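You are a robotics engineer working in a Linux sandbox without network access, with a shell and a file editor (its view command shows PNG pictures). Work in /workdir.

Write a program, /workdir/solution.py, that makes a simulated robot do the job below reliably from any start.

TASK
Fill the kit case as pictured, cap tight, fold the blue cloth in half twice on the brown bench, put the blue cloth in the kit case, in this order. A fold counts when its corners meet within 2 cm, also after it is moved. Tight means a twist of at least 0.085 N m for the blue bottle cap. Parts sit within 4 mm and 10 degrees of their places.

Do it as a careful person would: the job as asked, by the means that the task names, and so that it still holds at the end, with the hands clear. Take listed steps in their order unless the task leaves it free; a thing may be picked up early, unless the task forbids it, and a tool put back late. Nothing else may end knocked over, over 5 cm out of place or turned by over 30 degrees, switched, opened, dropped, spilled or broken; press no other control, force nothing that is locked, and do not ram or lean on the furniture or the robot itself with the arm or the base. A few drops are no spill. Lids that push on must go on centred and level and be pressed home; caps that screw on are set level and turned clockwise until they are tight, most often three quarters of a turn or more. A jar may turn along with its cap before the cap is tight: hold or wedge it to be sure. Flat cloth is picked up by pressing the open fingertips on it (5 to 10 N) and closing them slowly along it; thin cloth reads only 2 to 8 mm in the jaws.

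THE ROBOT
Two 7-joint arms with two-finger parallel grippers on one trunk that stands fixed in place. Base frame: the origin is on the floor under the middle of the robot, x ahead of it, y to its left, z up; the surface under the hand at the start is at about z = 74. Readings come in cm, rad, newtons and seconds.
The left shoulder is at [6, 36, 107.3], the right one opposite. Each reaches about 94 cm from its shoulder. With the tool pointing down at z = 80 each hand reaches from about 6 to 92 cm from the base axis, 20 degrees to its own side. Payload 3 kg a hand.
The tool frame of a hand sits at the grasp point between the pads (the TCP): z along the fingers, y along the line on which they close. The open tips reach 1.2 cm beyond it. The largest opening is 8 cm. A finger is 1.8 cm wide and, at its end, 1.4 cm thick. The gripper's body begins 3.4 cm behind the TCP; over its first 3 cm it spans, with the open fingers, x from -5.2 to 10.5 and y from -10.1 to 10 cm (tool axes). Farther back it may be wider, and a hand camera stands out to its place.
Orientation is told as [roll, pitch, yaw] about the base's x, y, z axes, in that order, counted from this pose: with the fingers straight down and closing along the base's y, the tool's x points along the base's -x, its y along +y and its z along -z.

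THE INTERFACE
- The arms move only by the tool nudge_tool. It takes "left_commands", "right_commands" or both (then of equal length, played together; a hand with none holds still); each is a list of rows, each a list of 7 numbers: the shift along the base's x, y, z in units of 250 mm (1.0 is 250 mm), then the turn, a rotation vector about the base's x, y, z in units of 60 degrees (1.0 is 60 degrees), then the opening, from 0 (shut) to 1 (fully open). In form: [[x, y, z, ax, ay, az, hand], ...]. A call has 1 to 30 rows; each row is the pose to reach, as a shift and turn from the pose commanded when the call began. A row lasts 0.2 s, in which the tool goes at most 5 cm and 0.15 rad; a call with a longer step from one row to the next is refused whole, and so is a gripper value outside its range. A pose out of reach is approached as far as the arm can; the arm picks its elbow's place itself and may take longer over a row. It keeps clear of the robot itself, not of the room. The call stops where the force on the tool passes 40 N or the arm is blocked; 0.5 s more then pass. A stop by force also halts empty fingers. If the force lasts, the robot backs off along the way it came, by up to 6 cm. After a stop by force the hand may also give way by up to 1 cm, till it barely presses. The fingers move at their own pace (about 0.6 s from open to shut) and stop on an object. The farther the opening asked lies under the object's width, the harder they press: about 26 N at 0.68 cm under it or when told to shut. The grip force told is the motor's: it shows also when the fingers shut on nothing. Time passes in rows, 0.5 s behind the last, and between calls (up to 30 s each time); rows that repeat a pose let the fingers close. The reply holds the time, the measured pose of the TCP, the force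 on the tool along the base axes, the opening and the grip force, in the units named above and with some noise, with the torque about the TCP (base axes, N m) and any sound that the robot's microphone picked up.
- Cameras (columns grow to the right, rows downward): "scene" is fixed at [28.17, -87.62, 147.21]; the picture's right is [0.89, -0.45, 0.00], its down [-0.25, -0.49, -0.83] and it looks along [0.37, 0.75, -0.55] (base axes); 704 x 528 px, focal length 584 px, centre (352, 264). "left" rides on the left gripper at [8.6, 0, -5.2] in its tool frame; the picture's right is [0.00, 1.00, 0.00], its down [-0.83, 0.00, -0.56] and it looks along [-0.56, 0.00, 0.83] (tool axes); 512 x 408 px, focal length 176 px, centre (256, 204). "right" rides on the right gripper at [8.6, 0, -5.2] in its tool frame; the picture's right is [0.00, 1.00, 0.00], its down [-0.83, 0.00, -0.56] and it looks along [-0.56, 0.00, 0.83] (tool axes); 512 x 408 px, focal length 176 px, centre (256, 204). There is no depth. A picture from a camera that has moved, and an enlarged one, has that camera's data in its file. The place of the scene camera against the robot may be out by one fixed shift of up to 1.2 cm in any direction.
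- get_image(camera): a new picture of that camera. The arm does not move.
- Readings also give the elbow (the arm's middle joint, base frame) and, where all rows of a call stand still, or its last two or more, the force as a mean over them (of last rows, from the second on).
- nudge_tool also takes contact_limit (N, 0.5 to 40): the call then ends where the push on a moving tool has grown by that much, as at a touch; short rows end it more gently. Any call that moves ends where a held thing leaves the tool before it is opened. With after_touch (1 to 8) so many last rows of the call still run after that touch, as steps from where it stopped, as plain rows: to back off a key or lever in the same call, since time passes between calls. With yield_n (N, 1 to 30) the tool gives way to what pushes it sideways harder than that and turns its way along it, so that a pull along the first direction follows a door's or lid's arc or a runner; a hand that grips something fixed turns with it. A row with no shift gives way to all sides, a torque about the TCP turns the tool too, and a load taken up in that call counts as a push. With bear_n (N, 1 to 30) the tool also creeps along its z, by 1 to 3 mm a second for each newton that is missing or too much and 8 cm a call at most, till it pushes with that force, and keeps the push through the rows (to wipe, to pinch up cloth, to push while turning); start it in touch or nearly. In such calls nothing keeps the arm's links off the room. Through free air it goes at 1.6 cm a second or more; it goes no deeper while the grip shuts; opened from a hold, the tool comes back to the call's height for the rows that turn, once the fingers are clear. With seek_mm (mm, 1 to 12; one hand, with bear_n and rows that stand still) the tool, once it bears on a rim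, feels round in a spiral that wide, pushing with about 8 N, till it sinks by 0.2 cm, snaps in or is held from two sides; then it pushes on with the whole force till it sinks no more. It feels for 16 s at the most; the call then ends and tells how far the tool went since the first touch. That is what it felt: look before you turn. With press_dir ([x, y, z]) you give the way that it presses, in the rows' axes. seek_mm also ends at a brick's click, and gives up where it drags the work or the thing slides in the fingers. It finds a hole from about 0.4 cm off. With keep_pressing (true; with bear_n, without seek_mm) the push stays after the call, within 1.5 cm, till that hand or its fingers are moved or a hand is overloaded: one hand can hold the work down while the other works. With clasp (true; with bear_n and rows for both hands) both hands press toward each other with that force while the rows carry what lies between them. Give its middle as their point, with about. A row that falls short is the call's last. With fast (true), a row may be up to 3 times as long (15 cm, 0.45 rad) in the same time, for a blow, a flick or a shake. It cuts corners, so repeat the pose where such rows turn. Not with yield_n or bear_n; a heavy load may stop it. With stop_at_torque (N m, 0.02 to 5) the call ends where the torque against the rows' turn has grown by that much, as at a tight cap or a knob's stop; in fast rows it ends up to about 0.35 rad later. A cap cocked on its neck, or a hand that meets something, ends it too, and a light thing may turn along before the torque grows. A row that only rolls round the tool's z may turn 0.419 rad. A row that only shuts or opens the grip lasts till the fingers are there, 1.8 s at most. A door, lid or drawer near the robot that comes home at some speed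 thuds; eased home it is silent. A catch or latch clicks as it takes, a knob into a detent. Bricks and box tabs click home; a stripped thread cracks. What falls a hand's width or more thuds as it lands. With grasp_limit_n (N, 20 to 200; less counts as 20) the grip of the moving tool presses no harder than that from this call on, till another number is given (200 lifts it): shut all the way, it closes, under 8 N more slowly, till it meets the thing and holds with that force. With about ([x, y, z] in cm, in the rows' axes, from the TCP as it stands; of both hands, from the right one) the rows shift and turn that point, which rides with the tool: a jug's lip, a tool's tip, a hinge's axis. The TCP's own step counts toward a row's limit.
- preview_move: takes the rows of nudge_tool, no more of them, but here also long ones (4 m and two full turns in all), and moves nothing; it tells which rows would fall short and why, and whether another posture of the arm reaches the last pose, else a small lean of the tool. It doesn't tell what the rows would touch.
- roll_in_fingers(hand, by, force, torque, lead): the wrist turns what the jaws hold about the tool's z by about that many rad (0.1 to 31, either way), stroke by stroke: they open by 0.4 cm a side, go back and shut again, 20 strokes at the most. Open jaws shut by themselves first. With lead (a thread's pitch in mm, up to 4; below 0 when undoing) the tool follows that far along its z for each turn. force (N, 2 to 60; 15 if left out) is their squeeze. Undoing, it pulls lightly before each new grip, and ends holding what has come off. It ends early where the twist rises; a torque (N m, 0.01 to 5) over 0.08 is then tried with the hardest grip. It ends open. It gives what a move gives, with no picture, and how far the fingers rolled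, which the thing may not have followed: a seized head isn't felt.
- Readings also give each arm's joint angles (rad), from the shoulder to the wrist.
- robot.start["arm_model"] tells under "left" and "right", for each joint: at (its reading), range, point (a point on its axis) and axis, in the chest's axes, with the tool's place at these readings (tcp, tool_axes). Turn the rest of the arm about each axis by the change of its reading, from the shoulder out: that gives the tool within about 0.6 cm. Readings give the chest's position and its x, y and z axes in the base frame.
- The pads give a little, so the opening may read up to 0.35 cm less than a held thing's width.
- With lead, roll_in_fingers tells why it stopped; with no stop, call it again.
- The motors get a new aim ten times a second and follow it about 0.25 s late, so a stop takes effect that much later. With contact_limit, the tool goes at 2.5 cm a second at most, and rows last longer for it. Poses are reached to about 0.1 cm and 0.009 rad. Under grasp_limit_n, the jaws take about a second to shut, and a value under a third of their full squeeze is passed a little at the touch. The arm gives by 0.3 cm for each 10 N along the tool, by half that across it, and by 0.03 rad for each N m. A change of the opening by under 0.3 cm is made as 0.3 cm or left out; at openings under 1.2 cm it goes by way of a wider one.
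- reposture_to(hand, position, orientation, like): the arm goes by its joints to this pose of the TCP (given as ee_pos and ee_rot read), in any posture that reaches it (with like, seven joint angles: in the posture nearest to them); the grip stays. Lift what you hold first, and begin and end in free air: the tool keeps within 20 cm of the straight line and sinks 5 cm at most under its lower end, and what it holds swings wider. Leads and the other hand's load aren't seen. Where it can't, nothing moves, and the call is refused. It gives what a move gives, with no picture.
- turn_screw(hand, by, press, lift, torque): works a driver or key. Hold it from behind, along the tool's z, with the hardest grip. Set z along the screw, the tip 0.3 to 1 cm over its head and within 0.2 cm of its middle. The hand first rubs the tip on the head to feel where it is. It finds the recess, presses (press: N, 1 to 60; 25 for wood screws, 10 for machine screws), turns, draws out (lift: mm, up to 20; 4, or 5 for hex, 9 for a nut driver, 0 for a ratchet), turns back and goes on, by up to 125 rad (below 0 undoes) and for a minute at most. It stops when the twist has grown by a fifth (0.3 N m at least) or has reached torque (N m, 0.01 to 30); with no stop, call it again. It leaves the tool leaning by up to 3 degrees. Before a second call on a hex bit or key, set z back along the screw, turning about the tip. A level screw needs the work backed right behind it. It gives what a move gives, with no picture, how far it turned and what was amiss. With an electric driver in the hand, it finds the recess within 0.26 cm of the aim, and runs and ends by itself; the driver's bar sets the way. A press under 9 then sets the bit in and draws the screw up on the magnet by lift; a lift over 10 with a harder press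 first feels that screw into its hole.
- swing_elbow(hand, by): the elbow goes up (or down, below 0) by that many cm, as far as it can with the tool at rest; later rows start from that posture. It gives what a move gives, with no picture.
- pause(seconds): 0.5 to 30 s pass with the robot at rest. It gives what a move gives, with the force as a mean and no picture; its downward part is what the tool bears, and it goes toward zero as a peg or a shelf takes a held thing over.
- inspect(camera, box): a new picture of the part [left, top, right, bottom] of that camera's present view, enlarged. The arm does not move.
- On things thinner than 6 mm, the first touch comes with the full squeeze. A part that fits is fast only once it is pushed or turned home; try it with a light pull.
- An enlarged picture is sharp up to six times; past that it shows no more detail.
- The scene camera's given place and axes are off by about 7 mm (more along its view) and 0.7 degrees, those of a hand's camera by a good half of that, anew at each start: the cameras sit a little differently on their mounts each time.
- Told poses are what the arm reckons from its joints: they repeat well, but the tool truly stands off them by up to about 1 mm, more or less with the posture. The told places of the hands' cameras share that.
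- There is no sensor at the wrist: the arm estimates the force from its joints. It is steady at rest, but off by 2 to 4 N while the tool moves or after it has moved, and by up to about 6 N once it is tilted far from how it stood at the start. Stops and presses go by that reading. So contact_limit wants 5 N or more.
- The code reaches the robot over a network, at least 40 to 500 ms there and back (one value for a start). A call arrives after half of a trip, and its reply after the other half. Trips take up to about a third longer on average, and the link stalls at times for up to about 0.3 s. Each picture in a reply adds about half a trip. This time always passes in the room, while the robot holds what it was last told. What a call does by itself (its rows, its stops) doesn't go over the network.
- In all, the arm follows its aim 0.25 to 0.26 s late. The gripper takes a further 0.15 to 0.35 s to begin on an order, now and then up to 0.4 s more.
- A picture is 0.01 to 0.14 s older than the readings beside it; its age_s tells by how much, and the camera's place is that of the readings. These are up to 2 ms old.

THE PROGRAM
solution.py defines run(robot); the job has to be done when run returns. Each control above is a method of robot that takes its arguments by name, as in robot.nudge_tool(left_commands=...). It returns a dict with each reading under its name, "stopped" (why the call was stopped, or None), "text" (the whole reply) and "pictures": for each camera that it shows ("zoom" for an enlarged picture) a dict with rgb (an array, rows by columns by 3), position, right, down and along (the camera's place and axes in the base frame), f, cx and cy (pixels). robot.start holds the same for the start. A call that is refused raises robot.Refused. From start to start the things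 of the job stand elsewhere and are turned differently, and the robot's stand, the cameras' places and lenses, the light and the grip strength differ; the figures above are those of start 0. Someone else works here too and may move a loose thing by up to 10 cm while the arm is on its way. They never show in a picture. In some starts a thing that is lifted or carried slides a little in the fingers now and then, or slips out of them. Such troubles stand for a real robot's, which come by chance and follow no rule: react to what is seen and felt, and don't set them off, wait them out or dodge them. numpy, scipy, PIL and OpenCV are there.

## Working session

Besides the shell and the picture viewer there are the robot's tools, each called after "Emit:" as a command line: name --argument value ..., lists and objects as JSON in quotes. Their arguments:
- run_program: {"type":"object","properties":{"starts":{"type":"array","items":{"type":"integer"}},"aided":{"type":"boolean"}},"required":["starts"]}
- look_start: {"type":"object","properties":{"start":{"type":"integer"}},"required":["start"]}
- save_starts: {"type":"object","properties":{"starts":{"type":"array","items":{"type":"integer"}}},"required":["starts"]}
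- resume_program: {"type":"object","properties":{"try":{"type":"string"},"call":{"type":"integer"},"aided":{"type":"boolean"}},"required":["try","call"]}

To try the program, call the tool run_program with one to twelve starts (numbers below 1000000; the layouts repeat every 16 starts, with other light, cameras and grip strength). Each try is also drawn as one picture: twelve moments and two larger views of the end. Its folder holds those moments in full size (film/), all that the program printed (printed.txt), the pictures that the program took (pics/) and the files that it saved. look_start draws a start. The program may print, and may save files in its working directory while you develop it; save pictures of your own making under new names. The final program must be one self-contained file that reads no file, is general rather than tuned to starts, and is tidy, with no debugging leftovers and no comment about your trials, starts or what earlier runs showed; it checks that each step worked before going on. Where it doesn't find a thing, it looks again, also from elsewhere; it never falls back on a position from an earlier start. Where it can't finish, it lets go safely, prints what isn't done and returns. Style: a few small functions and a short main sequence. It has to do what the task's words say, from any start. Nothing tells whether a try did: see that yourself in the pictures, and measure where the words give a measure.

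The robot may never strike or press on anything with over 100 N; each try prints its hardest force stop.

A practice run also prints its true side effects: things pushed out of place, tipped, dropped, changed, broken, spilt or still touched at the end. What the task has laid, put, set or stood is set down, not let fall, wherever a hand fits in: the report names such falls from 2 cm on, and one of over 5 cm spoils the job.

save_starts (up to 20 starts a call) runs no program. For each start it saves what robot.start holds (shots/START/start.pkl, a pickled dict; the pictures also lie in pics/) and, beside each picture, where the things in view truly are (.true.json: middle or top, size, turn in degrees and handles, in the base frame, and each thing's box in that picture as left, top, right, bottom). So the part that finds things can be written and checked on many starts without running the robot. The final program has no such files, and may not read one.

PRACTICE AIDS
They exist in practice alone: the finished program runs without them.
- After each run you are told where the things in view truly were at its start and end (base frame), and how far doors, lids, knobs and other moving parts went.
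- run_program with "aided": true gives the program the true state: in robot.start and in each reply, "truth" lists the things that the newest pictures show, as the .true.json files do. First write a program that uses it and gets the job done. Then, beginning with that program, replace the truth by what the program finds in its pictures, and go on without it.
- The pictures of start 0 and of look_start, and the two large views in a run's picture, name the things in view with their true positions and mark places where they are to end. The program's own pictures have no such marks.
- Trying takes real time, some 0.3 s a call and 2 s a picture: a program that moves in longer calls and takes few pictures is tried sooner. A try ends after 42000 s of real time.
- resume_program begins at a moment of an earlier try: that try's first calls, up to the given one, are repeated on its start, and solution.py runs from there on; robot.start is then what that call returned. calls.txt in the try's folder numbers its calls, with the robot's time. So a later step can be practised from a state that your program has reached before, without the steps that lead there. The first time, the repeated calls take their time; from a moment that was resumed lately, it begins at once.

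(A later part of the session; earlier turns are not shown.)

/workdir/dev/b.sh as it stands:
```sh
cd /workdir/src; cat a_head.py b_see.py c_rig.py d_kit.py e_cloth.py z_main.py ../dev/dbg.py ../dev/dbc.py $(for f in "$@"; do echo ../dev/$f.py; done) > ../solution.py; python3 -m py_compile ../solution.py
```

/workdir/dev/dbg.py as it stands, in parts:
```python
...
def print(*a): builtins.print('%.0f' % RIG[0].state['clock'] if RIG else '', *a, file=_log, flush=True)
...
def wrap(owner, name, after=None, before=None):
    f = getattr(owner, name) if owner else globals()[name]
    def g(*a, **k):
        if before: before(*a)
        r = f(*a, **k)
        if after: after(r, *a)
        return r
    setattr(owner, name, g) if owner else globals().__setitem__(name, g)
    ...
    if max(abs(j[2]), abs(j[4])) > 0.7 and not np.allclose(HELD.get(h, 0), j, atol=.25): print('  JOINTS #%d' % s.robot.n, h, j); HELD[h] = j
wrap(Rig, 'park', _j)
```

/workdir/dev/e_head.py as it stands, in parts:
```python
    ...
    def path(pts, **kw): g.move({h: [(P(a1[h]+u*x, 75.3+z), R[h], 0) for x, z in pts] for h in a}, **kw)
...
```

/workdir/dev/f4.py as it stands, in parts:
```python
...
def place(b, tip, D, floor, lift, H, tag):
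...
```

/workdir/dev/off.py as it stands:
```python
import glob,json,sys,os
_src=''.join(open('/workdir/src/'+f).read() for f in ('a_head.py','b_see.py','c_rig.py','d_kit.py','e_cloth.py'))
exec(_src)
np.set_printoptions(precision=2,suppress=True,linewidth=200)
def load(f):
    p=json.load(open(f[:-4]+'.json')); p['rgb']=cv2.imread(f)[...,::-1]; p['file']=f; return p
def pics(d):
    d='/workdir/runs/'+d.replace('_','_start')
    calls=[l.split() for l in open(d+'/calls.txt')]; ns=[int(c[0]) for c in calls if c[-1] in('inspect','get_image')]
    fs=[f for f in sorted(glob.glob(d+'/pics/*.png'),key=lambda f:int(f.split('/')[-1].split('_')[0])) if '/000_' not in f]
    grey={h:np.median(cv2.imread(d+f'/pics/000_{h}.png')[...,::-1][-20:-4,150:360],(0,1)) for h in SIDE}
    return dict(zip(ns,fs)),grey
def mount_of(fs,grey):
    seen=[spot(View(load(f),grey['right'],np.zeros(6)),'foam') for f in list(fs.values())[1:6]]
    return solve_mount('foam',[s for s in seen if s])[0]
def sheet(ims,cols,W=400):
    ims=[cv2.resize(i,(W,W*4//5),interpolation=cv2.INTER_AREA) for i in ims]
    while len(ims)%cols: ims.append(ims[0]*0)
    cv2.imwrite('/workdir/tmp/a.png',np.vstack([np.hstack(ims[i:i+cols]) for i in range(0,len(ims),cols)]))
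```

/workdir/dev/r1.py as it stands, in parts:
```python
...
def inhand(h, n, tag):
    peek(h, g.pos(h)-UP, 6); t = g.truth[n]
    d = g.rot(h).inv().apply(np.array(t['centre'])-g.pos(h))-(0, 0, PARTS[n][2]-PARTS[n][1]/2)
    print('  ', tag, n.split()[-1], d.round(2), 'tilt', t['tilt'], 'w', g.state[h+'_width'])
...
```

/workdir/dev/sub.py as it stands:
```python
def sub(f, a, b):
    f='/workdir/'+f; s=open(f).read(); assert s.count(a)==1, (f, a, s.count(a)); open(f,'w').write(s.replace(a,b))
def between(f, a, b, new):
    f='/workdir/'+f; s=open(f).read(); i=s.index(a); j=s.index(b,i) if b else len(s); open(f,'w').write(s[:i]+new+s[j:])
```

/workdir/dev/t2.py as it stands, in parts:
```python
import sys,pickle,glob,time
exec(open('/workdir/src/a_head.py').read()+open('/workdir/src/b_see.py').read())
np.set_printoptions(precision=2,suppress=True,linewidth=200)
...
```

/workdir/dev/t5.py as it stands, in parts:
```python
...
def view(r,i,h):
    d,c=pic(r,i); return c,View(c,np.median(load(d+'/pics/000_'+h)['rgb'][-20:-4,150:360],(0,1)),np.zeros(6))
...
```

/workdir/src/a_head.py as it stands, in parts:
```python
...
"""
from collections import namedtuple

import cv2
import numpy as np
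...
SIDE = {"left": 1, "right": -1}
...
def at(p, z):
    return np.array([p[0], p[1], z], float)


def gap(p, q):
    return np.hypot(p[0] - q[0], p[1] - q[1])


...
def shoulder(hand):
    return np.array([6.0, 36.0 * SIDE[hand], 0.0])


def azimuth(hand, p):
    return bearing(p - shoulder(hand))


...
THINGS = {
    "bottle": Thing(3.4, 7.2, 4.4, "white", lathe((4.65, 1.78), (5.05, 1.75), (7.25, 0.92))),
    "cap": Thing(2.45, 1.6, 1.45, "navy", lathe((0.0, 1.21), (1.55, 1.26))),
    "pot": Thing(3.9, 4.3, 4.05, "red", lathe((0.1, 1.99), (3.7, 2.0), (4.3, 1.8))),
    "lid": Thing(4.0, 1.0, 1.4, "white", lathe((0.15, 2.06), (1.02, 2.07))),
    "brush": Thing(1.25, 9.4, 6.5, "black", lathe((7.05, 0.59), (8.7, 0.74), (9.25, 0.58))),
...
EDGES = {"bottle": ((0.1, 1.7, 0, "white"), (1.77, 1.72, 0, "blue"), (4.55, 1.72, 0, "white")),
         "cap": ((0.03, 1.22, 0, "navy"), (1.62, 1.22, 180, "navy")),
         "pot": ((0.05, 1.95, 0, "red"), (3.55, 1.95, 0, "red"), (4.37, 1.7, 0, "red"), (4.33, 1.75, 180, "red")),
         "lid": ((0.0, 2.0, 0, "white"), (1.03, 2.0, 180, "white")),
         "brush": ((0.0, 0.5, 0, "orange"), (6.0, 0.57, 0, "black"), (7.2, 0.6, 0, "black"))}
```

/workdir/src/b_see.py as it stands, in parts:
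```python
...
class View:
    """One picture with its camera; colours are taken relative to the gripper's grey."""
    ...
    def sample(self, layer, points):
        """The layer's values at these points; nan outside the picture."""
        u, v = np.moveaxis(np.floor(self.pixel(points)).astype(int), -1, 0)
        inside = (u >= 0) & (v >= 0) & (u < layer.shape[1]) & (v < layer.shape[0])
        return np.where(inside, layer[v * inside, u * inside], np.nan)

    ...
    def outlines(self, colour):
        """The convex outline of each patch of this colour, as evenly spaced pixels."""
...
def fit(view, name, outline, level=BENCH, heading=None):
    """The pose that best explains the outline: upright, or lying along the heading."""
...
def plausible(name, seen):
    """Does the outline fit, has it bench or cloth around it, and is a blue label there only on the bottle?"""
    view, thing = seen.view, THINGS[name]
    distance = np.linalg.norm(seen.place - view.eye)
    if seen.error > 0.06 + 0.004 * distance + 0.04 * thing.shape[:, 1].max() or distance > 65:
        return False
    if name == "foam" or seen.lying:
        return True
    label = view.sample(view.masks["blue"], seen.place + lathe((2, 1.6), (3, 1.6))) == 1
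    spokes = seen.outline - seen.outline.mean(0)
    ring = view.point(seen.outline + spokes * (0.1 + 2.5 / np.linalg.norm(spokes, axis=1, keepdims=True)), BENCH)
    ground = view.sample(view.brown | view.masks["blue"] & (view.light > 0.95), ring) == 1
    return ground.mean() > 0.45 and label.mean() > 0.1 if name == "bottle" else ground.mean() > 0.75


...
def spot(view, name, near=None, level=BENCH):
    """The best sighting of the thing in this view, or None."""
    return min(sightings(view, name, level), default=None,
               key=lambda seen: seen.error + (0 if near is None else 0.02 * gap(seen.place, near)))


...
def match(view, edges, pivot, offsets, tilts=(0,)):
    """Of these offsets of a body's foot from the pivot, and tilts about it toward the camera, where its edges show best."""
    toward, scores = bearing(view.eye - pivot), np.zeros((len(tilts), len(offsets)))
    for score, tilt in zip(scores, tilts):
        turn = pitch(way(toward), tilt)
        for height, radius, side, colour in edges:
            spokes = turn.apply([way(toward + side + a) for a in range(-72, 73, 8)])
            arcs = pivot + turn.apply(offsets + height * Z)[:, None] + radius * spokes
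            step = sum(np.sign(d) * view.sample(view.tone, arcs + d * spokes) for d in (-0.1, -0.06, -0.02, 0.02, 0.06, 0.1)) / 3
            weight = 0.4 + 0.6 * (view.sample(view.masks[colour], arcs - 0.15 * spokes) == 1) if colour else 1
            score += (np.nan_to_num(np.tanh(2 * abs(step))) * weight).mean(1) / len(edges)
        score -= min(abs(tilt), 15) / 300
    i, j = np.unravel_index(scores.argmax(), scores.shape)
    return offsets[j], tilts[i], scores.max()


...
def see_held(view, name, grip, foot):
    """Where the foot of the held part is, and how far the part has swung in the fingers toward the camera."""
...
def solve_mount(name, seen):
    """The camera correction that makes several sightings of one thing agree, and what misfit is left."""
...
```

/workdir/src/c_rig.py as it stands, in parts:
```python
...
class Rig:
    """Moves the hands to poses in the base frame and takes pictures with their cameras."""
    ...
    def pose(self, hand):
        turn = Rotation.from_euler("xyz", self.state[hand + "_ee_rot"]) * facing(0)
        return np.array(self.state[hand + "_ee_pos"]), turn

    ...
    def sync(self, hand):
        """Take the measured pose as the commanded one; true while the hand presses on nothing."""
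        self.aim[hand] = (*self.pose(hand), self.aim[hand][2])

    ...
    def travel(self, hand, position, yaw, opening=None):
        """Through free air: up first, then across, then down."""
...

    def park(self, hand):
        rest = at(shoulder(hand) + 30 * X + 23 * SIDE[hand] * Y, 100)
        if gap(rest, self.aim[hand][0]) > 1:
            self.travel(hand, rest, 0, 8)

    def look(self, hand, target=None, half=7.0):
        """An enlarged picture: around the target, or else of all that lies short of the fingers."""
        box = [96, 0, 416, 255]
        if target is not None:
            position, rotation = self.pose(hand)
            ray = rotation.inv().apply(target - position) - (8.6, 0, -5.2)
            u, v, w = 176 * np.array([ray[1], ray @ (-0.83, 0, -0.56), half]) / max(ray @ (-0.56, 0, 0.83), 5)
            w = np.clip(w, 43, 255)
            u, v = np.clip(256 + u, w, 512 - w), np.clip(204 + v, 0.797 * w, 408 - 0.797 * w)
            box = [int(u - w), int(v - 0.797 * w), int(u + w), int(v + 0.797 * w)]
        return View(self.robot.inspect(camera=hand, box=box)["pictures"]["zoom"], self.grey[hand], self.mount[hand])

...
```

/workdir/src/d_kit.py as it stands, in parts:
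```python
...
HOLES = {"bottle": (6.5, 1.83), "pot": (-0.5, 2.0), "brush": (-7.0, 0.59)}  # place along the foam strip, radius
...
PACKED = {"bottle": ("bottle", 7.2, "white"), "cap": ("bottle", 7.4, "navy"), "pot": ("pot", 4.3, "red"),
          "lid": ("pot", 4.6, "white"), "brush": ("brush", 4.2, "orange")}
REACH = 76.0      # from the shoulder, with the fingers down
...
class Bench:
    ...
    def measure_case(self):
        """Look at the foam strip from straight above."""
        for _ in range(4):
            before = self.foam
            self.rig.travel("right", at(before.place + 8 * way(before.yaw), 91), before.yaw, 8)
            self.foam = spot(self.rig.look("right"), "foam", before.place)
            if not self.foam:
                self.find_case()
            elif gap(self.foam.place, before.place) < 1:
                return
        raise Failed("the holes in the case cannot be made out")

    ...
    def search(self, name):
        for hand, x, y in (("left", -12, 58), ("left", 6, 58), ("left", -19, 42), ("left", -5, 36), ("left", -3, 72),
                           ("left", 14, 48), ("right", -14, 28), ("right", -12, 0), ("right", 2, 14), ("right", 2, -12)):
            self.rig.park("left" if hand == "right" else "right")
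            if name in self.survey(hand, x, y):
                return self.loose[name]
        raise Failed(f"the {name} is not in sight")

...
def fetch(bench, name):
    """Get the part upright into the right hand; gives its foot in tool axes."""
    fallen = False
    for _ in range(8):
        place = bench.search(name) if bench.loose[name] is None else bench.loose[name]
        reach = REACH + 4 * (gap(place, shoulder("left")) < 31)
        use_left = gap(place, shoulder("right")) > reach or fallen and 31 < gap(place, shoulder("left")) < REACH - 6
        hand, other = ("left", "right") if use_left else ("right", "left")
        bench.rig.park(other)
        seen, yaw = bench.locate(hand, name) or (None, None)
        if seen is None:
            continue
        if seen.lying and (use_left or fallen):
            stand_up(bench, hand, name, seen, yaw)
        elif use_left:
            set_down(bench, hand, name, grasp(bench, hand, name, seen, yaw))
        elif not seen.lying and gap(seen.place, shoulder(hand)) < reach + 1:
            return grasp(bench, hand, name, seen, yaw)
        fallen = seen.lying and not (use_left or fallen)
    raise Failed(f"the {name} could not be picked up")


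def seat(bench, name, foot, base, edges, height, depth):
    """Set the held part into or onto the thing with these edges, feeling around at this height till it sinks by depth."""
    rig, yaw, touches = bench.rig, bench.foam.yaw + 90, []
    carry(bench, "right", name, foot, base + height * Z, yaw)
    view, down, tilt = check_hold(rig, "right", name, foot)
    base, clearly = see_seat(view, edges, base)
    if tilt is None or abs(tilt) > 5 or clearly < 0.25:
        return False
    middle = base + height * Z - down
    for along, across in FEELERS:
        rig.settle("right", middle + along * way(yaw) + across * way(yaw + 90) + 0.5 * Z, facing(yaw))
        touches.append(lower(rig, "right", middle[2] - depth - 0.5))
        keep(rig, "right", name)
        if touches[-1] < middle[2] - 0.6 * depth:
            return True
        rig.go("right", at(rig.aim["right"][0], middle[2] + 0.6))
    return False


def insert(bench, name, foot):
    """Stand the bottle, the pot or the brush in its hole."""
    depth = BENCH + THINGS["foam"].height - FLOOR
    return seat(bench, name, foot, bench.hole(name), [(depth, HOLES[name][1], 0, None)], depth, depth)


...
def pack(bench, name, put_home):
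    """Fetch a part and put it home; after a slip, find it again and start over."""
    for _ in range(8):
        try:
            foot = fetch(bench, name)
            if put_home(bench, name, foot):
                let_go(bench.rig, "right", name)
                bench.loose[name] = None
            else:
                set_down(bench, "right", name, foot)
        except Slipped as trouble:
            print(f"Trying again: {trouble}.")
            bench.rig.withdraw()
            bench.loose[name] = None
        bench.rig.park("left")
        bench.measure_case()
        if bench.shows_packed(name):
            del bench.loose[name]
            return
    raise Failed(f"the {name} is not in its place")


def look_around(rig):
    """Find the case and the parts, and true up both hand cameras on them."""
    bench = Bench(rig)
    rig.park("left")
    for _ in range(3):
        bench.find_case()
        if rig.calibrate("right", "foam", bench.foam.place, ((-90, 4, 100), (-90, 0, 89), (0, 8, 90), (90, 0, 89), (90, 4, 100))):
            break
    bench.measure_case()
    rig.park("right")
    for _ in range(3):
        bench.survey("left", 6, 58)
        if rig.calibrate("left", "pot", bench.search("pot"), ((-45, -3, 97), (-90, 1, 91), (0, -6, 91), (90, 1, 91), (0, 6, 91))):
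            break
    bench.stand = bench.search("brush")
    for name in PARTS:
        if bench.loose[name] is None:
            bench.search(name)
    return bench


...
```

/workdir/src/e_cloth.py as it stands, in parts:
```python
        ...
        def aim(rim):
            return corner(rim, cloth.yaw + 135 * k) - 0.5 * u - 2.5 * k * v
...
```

View /workdir/tmp/a.png

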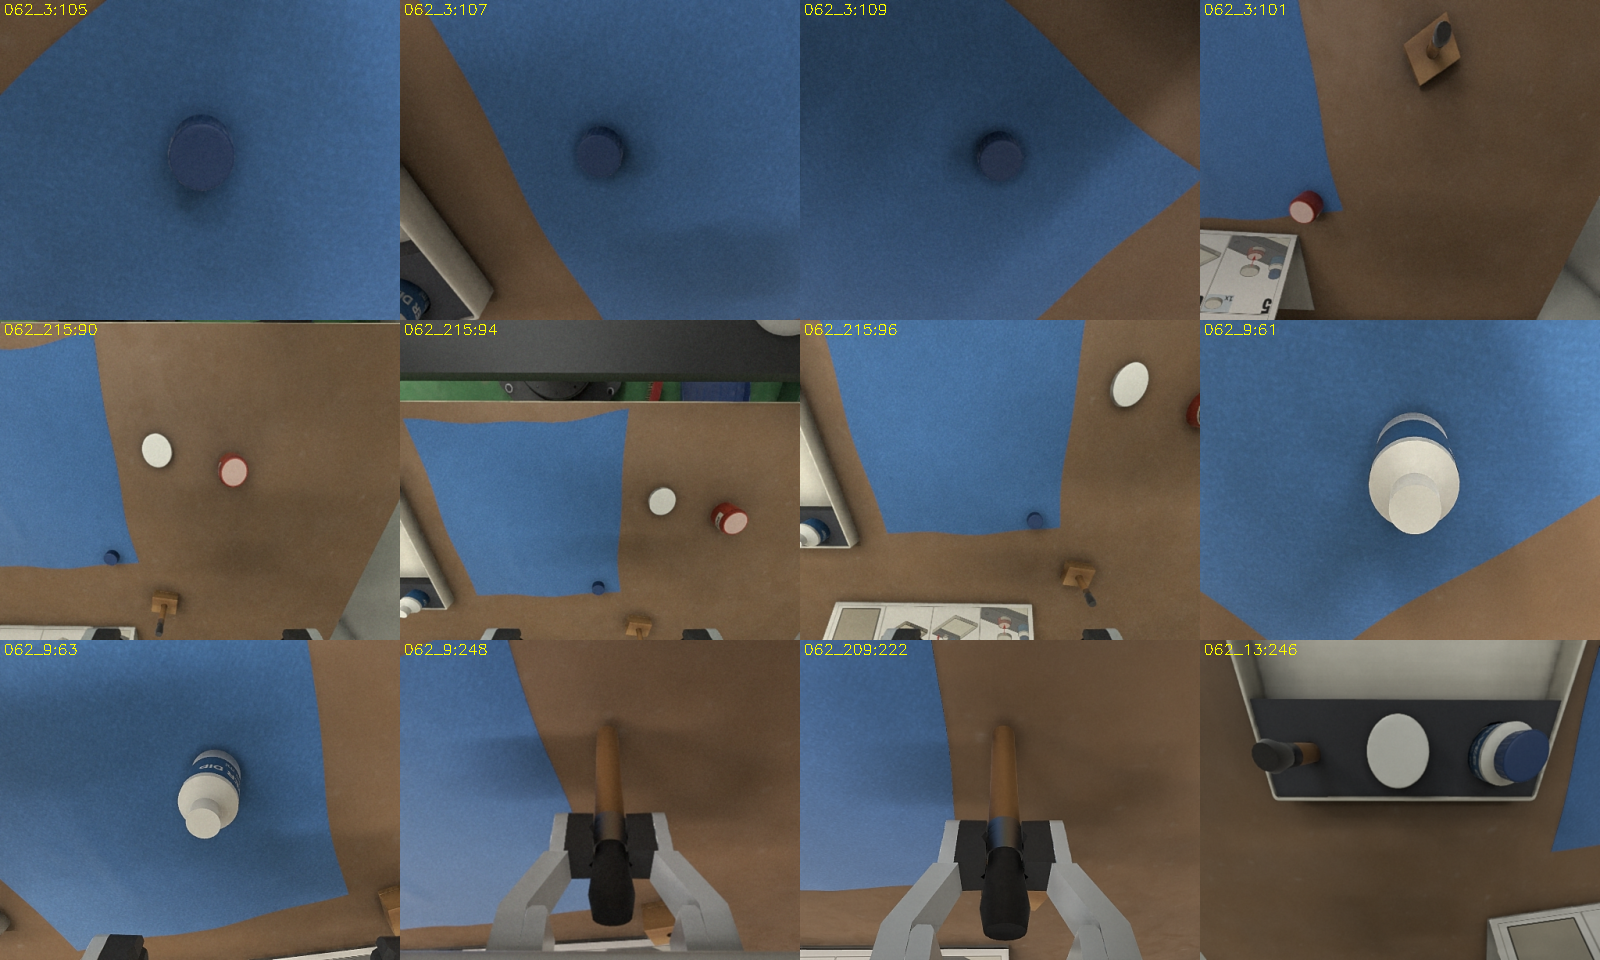

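```bash
cd /workdir/dev; cat > o5.py <<'EOF'
from off import *
ims=[]
for a in sys.argv[2:]:
    r,name,ks=a.split(':'); fs,grey=pics(r)
    for k in ks.split(','):
        h='left' if k[-1]=='l' else 'right'; k=int(k.rstrip('l')); f=fs[max(n for n in fs if n<=k)]; p=load(f); v=View(p,grey[h],np.zeros(6)); im=p['rgb'][...,::-1].copy()
        col=THINGS[name].colour; out=[]
        cv2.drawContours(im,cv2.findContours(np.uint8(v.masks[col]),cv2.RETR_LIST,cv2.CHAIN_APPROX_NONE)[0],-1,(0,255,0),1)
        for o in v.outlines(col):
            s=fit(v,name,o)
            if s and s.error<.4: out.append('%s %.2f %s'%(s.place[:2].round(1),s.error,plausible(name,s))); cv2.polylines(im,[np.int32(o)],1,(0,0,255),1)
        b=v.masks['blue']&(v.warm<-.25)
        print(r,k,out,'cloth purple',np.percentile(v.purple[b],[5,50,90]),'light',np.percentile(v.light[b],[5,50]),'warm',np.percentile(v.warm[b],[5,95]))
        ims.append(im)
        if sys.argv[1]=='p': ims.append(cv2.applyColorMap(np.uint8(np.clip(128+400*v.purple,0,255)),cv2.COLORMAP_JET))
sheet(ims,4,420)
EOF
python3 o5.py p 062_3:cap:105,109 062_215:cap:94l,96l 062_9:bottle:61,63
```

```text
062_3 105 ['[54.  -4.2] 0.05 False'] cloth purple [-0.07 -0.04 -0.  ] light [0.97 1.2 ] warm [-0.83 -0.73]
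062_3 109 ['[54.1 -4.2] 0.09 False'] cloth purple [-0.09 -0.02  0.03] light [0.82 0.99] warm [-0.85 -0.69]
062_215 94 ['[48.  14.6] 0.30 False'] cloth purple [-0.06 -0.03  0.01] light [0.76 1.18] warm [-0.85 -0.62]
062_215 96 ['[48.5 14.5] 0.16 False'] cloth purple [-0.06 -0.04 -0.02] light [1.1  1.26] warm [-0.84 -0.78]
062_9 61 ['[55.8  4.2] 0.01 False'] cloth purple [-0.05 -0.02  0.01] light [0.8  0.93] warm [-0.82 -0.71]
062_9 63 ['[56.4  4.4] 0.01 False'] cloth purple [-0.04 -0.01  0.04] light [0.84 0.98] warm [-0.83 -0.6 ]
```

View /workdir/tmp/a.png

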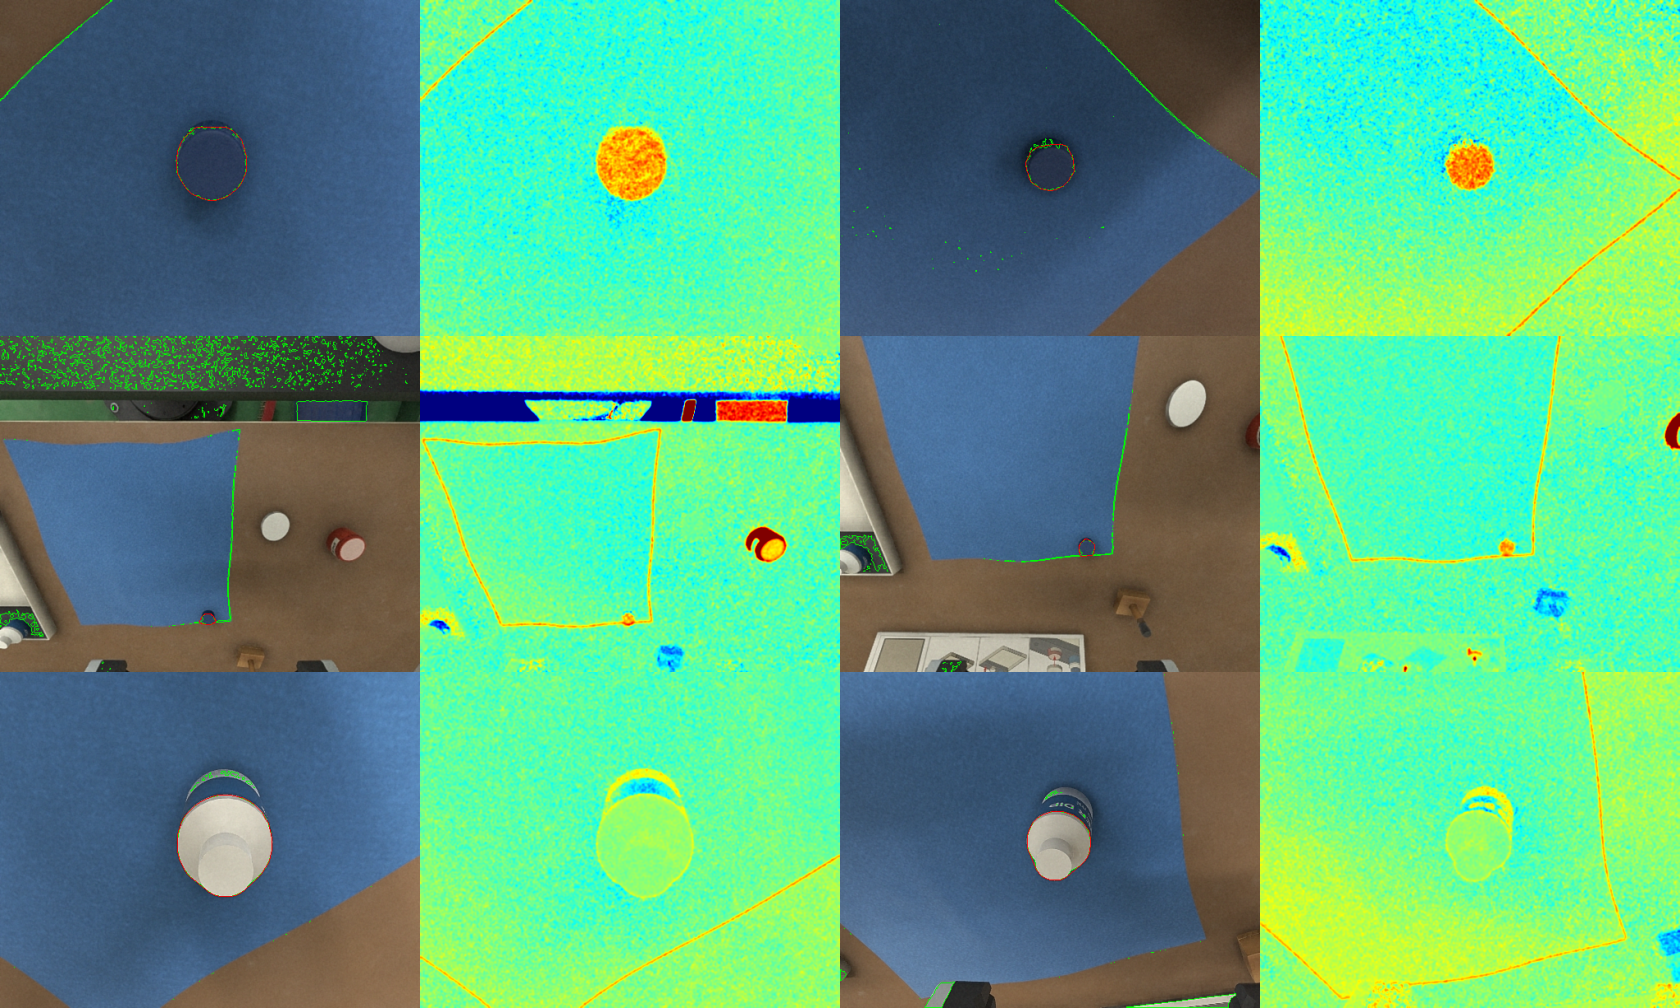

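```bash
cd /workdir/dev; cat > /tmp/e1.py <<'EOF'
import sys; sys.path.insert(0,'/workdir/dev')
from sub import *
sub('src/b_see.py','view.brown | view.masks["blue"] & (view.light > 0.95), ring','view.brown | (view.warm < -0.3) & (view.purple < 0.12), ring')
sub('src/b_see.py','''            weight = 0.4 + 0.6 * (view.sample(view.masks[colour], arcs - 0.15 * spokes) == 1) if colour else 1
            score += (np.nan_to_num(np.tanh(2 * abs(step))) * weight).mean(1) / len(edges)
''','''            within, beyond = (view.sample(view.masks[colour], arcs + d * spokes) == 1 if colour else 1 for d in (-0.2, 0.2))
            score += (np.nan_to_num(np.tanh(2 * abs(step))) * (0.3 + 0.7 * within) + 0.3 * (within > beyond)).mean(1) / len(edges)
''')
sub('src/a_head.py','(7.2, 0.6, 0, "black"))}','(7.2, 0.6, 0, "black"), (9.4, 0.55, 180, "black"))}')
sub('src/d_kit.py','("brush", 4.2, "orange")','("brush", 3.0, "orange")')
between('src/c_rig.py','    def park(','    def look','''    def park(self, hand):
        """Take the hand out of the other's way, and bring its elbow back up if it has wandered."""
        rest = at(shoulder(hand) + 38 * X + 23 * SIDE[hand] * Y, 100)
        if gap(rest, self.aim[hand][0]) > 1:
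            self.travel(hand, rest, 0, 8)
        if abs(self.state[hand + "_joint angles"][2]) > 0.6:
            turn = np.radians(azimuth(hand, rest))
            with suppress(self.robot.Refused):
                self.state = self.robot.reposture_to(hand=hand, position=rest.tolist(), orientation=[0, 0, 0],
                                                     like=[turn, -0.2, 0, 2.5, 0, 0.85, turn])
            self.sync(hand)

''')
sub('src/a_head.py','from collections import namedtuple\n','from collections import namedtuple\nfrom contextlib import suppress\n')
EOF
python3 /tmp/e1.py; cat > h2.py <<'EOF'

def run(robot):
    rig = Rig(robot)
    for h in SIDE:
        print(h, rig.state[h+'_joint angles'], rig.state[h+'_elbow']); rig.park(h); print(h, rig.state[h+'_joint angles'], rig.state[h+'_elbow'], rig.pose(h)[0], rig.state['text'][:300].split('\n')[0])
EOF
sh b.sh h0 h2
cat > o4.py <<'EOF'
from off import *
import pickle,time
S=[s for s in pickle.load(open('/workdir/tmp/inhand.pkl','rb')) if s['tag'].startswith('051')]
for r,k,e in (('062_9',248,.69),('062_209',222,.89)):
    fs,grey=pics(r); S.append(dict(tag=r,name='brush',f=fs[k],grey=grey['left'],m=np.zeros(6),err=np.array([.1,0,e]),tilt=0))
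CAM=np.array([[0,1,0],[-.827,0,-.562],[-.562,0,.827]])
def tool(v):
    R=Rotation.from_matrix(v.told[1].T@CAM); return v.told[0]-R.apply((8.5,.11,-5.17)),R
for name in EDGES:
    A=[]
    for s in S:
        if s['name']!=name: continue
        if s['tag'][:3]=='062':
            fs,grey=pics(s['tag']); seen=[spot(View(load(f),grey['left'],np.zeros(6)),'pot') for n,f in fs.items() if 16<n<32 and load(f)['f']>400]; s['m']=solve_mount('pot',[x for x in seen if x])[0]
        p=load(s['f']); v=View(p,s['grey'],s['m']); P,R=tool(v); f0=P+R.apply(THINGS[name].grip*Z); t=time.time()
        f,tilt=see_held(v,name,P,f0); d=R.inv().apply(f-f0)
        if tilt is None or abs(tilt)>3 or abs(d).max()>.25: print(s['tag'],name,d,tilt,'true',s['err'],s['tilt'])
        else: A.append([*(d-s['err']),tilt])
    print(name,len(A),np.mean(A,0),np.std(A,0))
EOF
python3 o4.py
```

```text
051_3:50 bottle [-4.86 -0.04 -0.02] 47.666666666666664 true [-1.69 -0.04  0.92] 36
051_3:165 bottle [0. 0. 0.] None true [-2.3  -0.04  0.33] 57
bottle 8 [-0.04  0.04 -0.03  0.12] [0.07 0.08 0.05 0.41]
cap 10 [-0.05  0.02  0.02 -0.07] [0.08 0.06 0.04 1.35]
pot 7 [-0.04  0.01  0.   -0.  ] [0.06 0.06 0.03 0.5 ]
051_3:398 lid [-0.32 -0.03  0.  ] -1.3333333333333335 true [-0.14 -0.06 -0.12] 0
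lid 6 [0.01 0.03 0.02 1.  ] [0.06 0.08 0.02 1.14]
062_9 brush [0.   0.13 0.7 ] 0.0 true [0.1  0.   0.69] 0
062_209 brush [-0.05  0.15  0.78] 0.33333333333333304 true [0.1  0.   0.89] 0
brush 13 [ 0.06  0.01 -0.   -0.69] [0.11 0.07 0.04 0.58]
```

Emit:
resume_program --try "062_start9" --call 236 --aided true

```text
start 9: the program ran to its end; ended at 492 s after 5 calls; force stops 0; side effects: none; picture: runs/063_start9/film.png
truly, at the start (base frame, cm): silver dip bottle middle [47.3, 23.5, 77.6], turned 160.0 degrees; red polish pot middle [38.3, 24.6, 76.1], turned -163.0 degrees; round brush middle [71.7, 18.7, 79.2], turned 104.0 degrees; blue bottle cap middle [56.7, 24.3, 74.8], turned -17.0 degrees; white pot lid middle [64.1, 21.4, 74.5], turned -71.0 degrees; blue cloth middle [57.1, -3.5, 74.0], its own corners [[39.9, 10.6, 74.1], [43.0, -19.5, 74.1], [73.3, -17.0, 74.1], [70.2, 13.1, 74.1]], 100% lying open; brown bench top [69.0, -2.0, 74.0], turned -90.0 degrees; kit case top [51.0, -32.0, 74.4], turned -90.0 degrees; brush block middle [71.7, 18.7, 75.2], turned -76.0 degrees; kit case middle [54.0, -32.0, 75.5], turned -90.0 degrees; care kit leaflet middle [88.0, 1.1, 87.3], turned -89.0 degrees
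truly, at the end (base frame, cm): silver dip bottle middle [64.6, -25.6, 78.0], turned -173.0 degrees; red polish pot middle [64.7, -32.6, 76.5], turned -156.0 degrees; round brush middle [71.7, 18.7, 79.2], turned 104.0 degrees; blue bottle cap middle [64.6, -25.6, 81.0], turned 107.0 degrees; white pot lid middle [64.7, -32.6, 78.5], turned -65.0 degrees; blue cloth middle [57.1, -3.5, 74.0], its own corners [[39.9, 10.6, 74.1], [43.0, -19.5, 74.1], [73.3, -17.0, 74.1], [70.2, 13.1, 74.1]], 100% lying open; brown bench top [69.0, -2.0, 74.0], turned -90.0 degrees; kit case top [51.2, -32.0, 74.4], turned -90.0 degrees; kit case middle [54.2, -32.0, 75.5], turned -90.0 degrees
```

```bash
cd /workdir; cat runs/063*/log.txt
```

```text
484 left [-0.195, -0.466, -0.466, 2.697, -0.269, 0.888, -0.449] [-2.19, 38.19, 138.8]
486 left [-0.089, -0.234, -0.45, 2.503, -0.14, 0.86, -0.442] [5.61, 39.6, 139.8] [ 43.98  58.98 100.  ] clock: 486.4
486 right [-1.929, -1.141, 1.169, 2.615, 1.021, 1.389, -1.436] [22.7, -12.99, 123.39]
492 right [-0.525, -0.215, -0.019, 2.51, -0.007, 0.843, -0.539] [7.12, -36.79, 139.9] [ 44.   -59.01  99.99] clock: 491.8
```

```bash
cd /workdir/dev; cat > /tmp/e1.py <<'EOF'
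import sys; sys.path.insert(0,'/workdir/dev')
from sub import *
sub('src/c_rig.py','''    def park(self, hand):''','''    def wandered(self, hand):
        return abs(self.state[hand + "_joint angles"][2]) > 0.6

    def choose(self, hand):
        """Leave the bench to this hand."""
        for each in SIDE:
            if each != hand or self.wandered(each):
                self.park(each)

    def park(self, hand):''')
sub('src/c_rig.py','''        if abs(self.state[hand + "_joint angles"][2]) > 0.6:
            turn''','''        if self.wandered(hand):
            turn''')
sub('src/d_kit.py','self.rig.park("left" if hand == "right" else "right")','self.rig.choose(hand)')
sub('src/d_kit.py','''        hand, other = ("left", "right") if use_left else ("right", "left")
        bench.rig.park(other)
''','''        hand = "left" if use_left else "right"
        bench.rig.choose(hand)
''')
sub('src/d_kit.py','''        bench.rig.park("left")
        bench.measure_case()
''','''        bench.measure_case()
''')
sub('src/d_kit.py','''from straight above."""
''','''from straight above."""
        self.rig.choose("right")
''')
sub('src/d_kit.py','abs(tilt) > 5 or clearly','abs(tilt) > (5 if name in HOLES else 12) or clearly')
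sub('src/e_cloth.py','bench.rig.park("left")','bench.rig.choose("right")')
sub('src/e_cloth.py','rig.park("right")','rig.choose("left")')
sub('dev/dbg.py',"wrap(Rig, 'park', _j)","")
EOF
python3 /tmp/e1.py; sh b.sh
```

```text
(no output)
```

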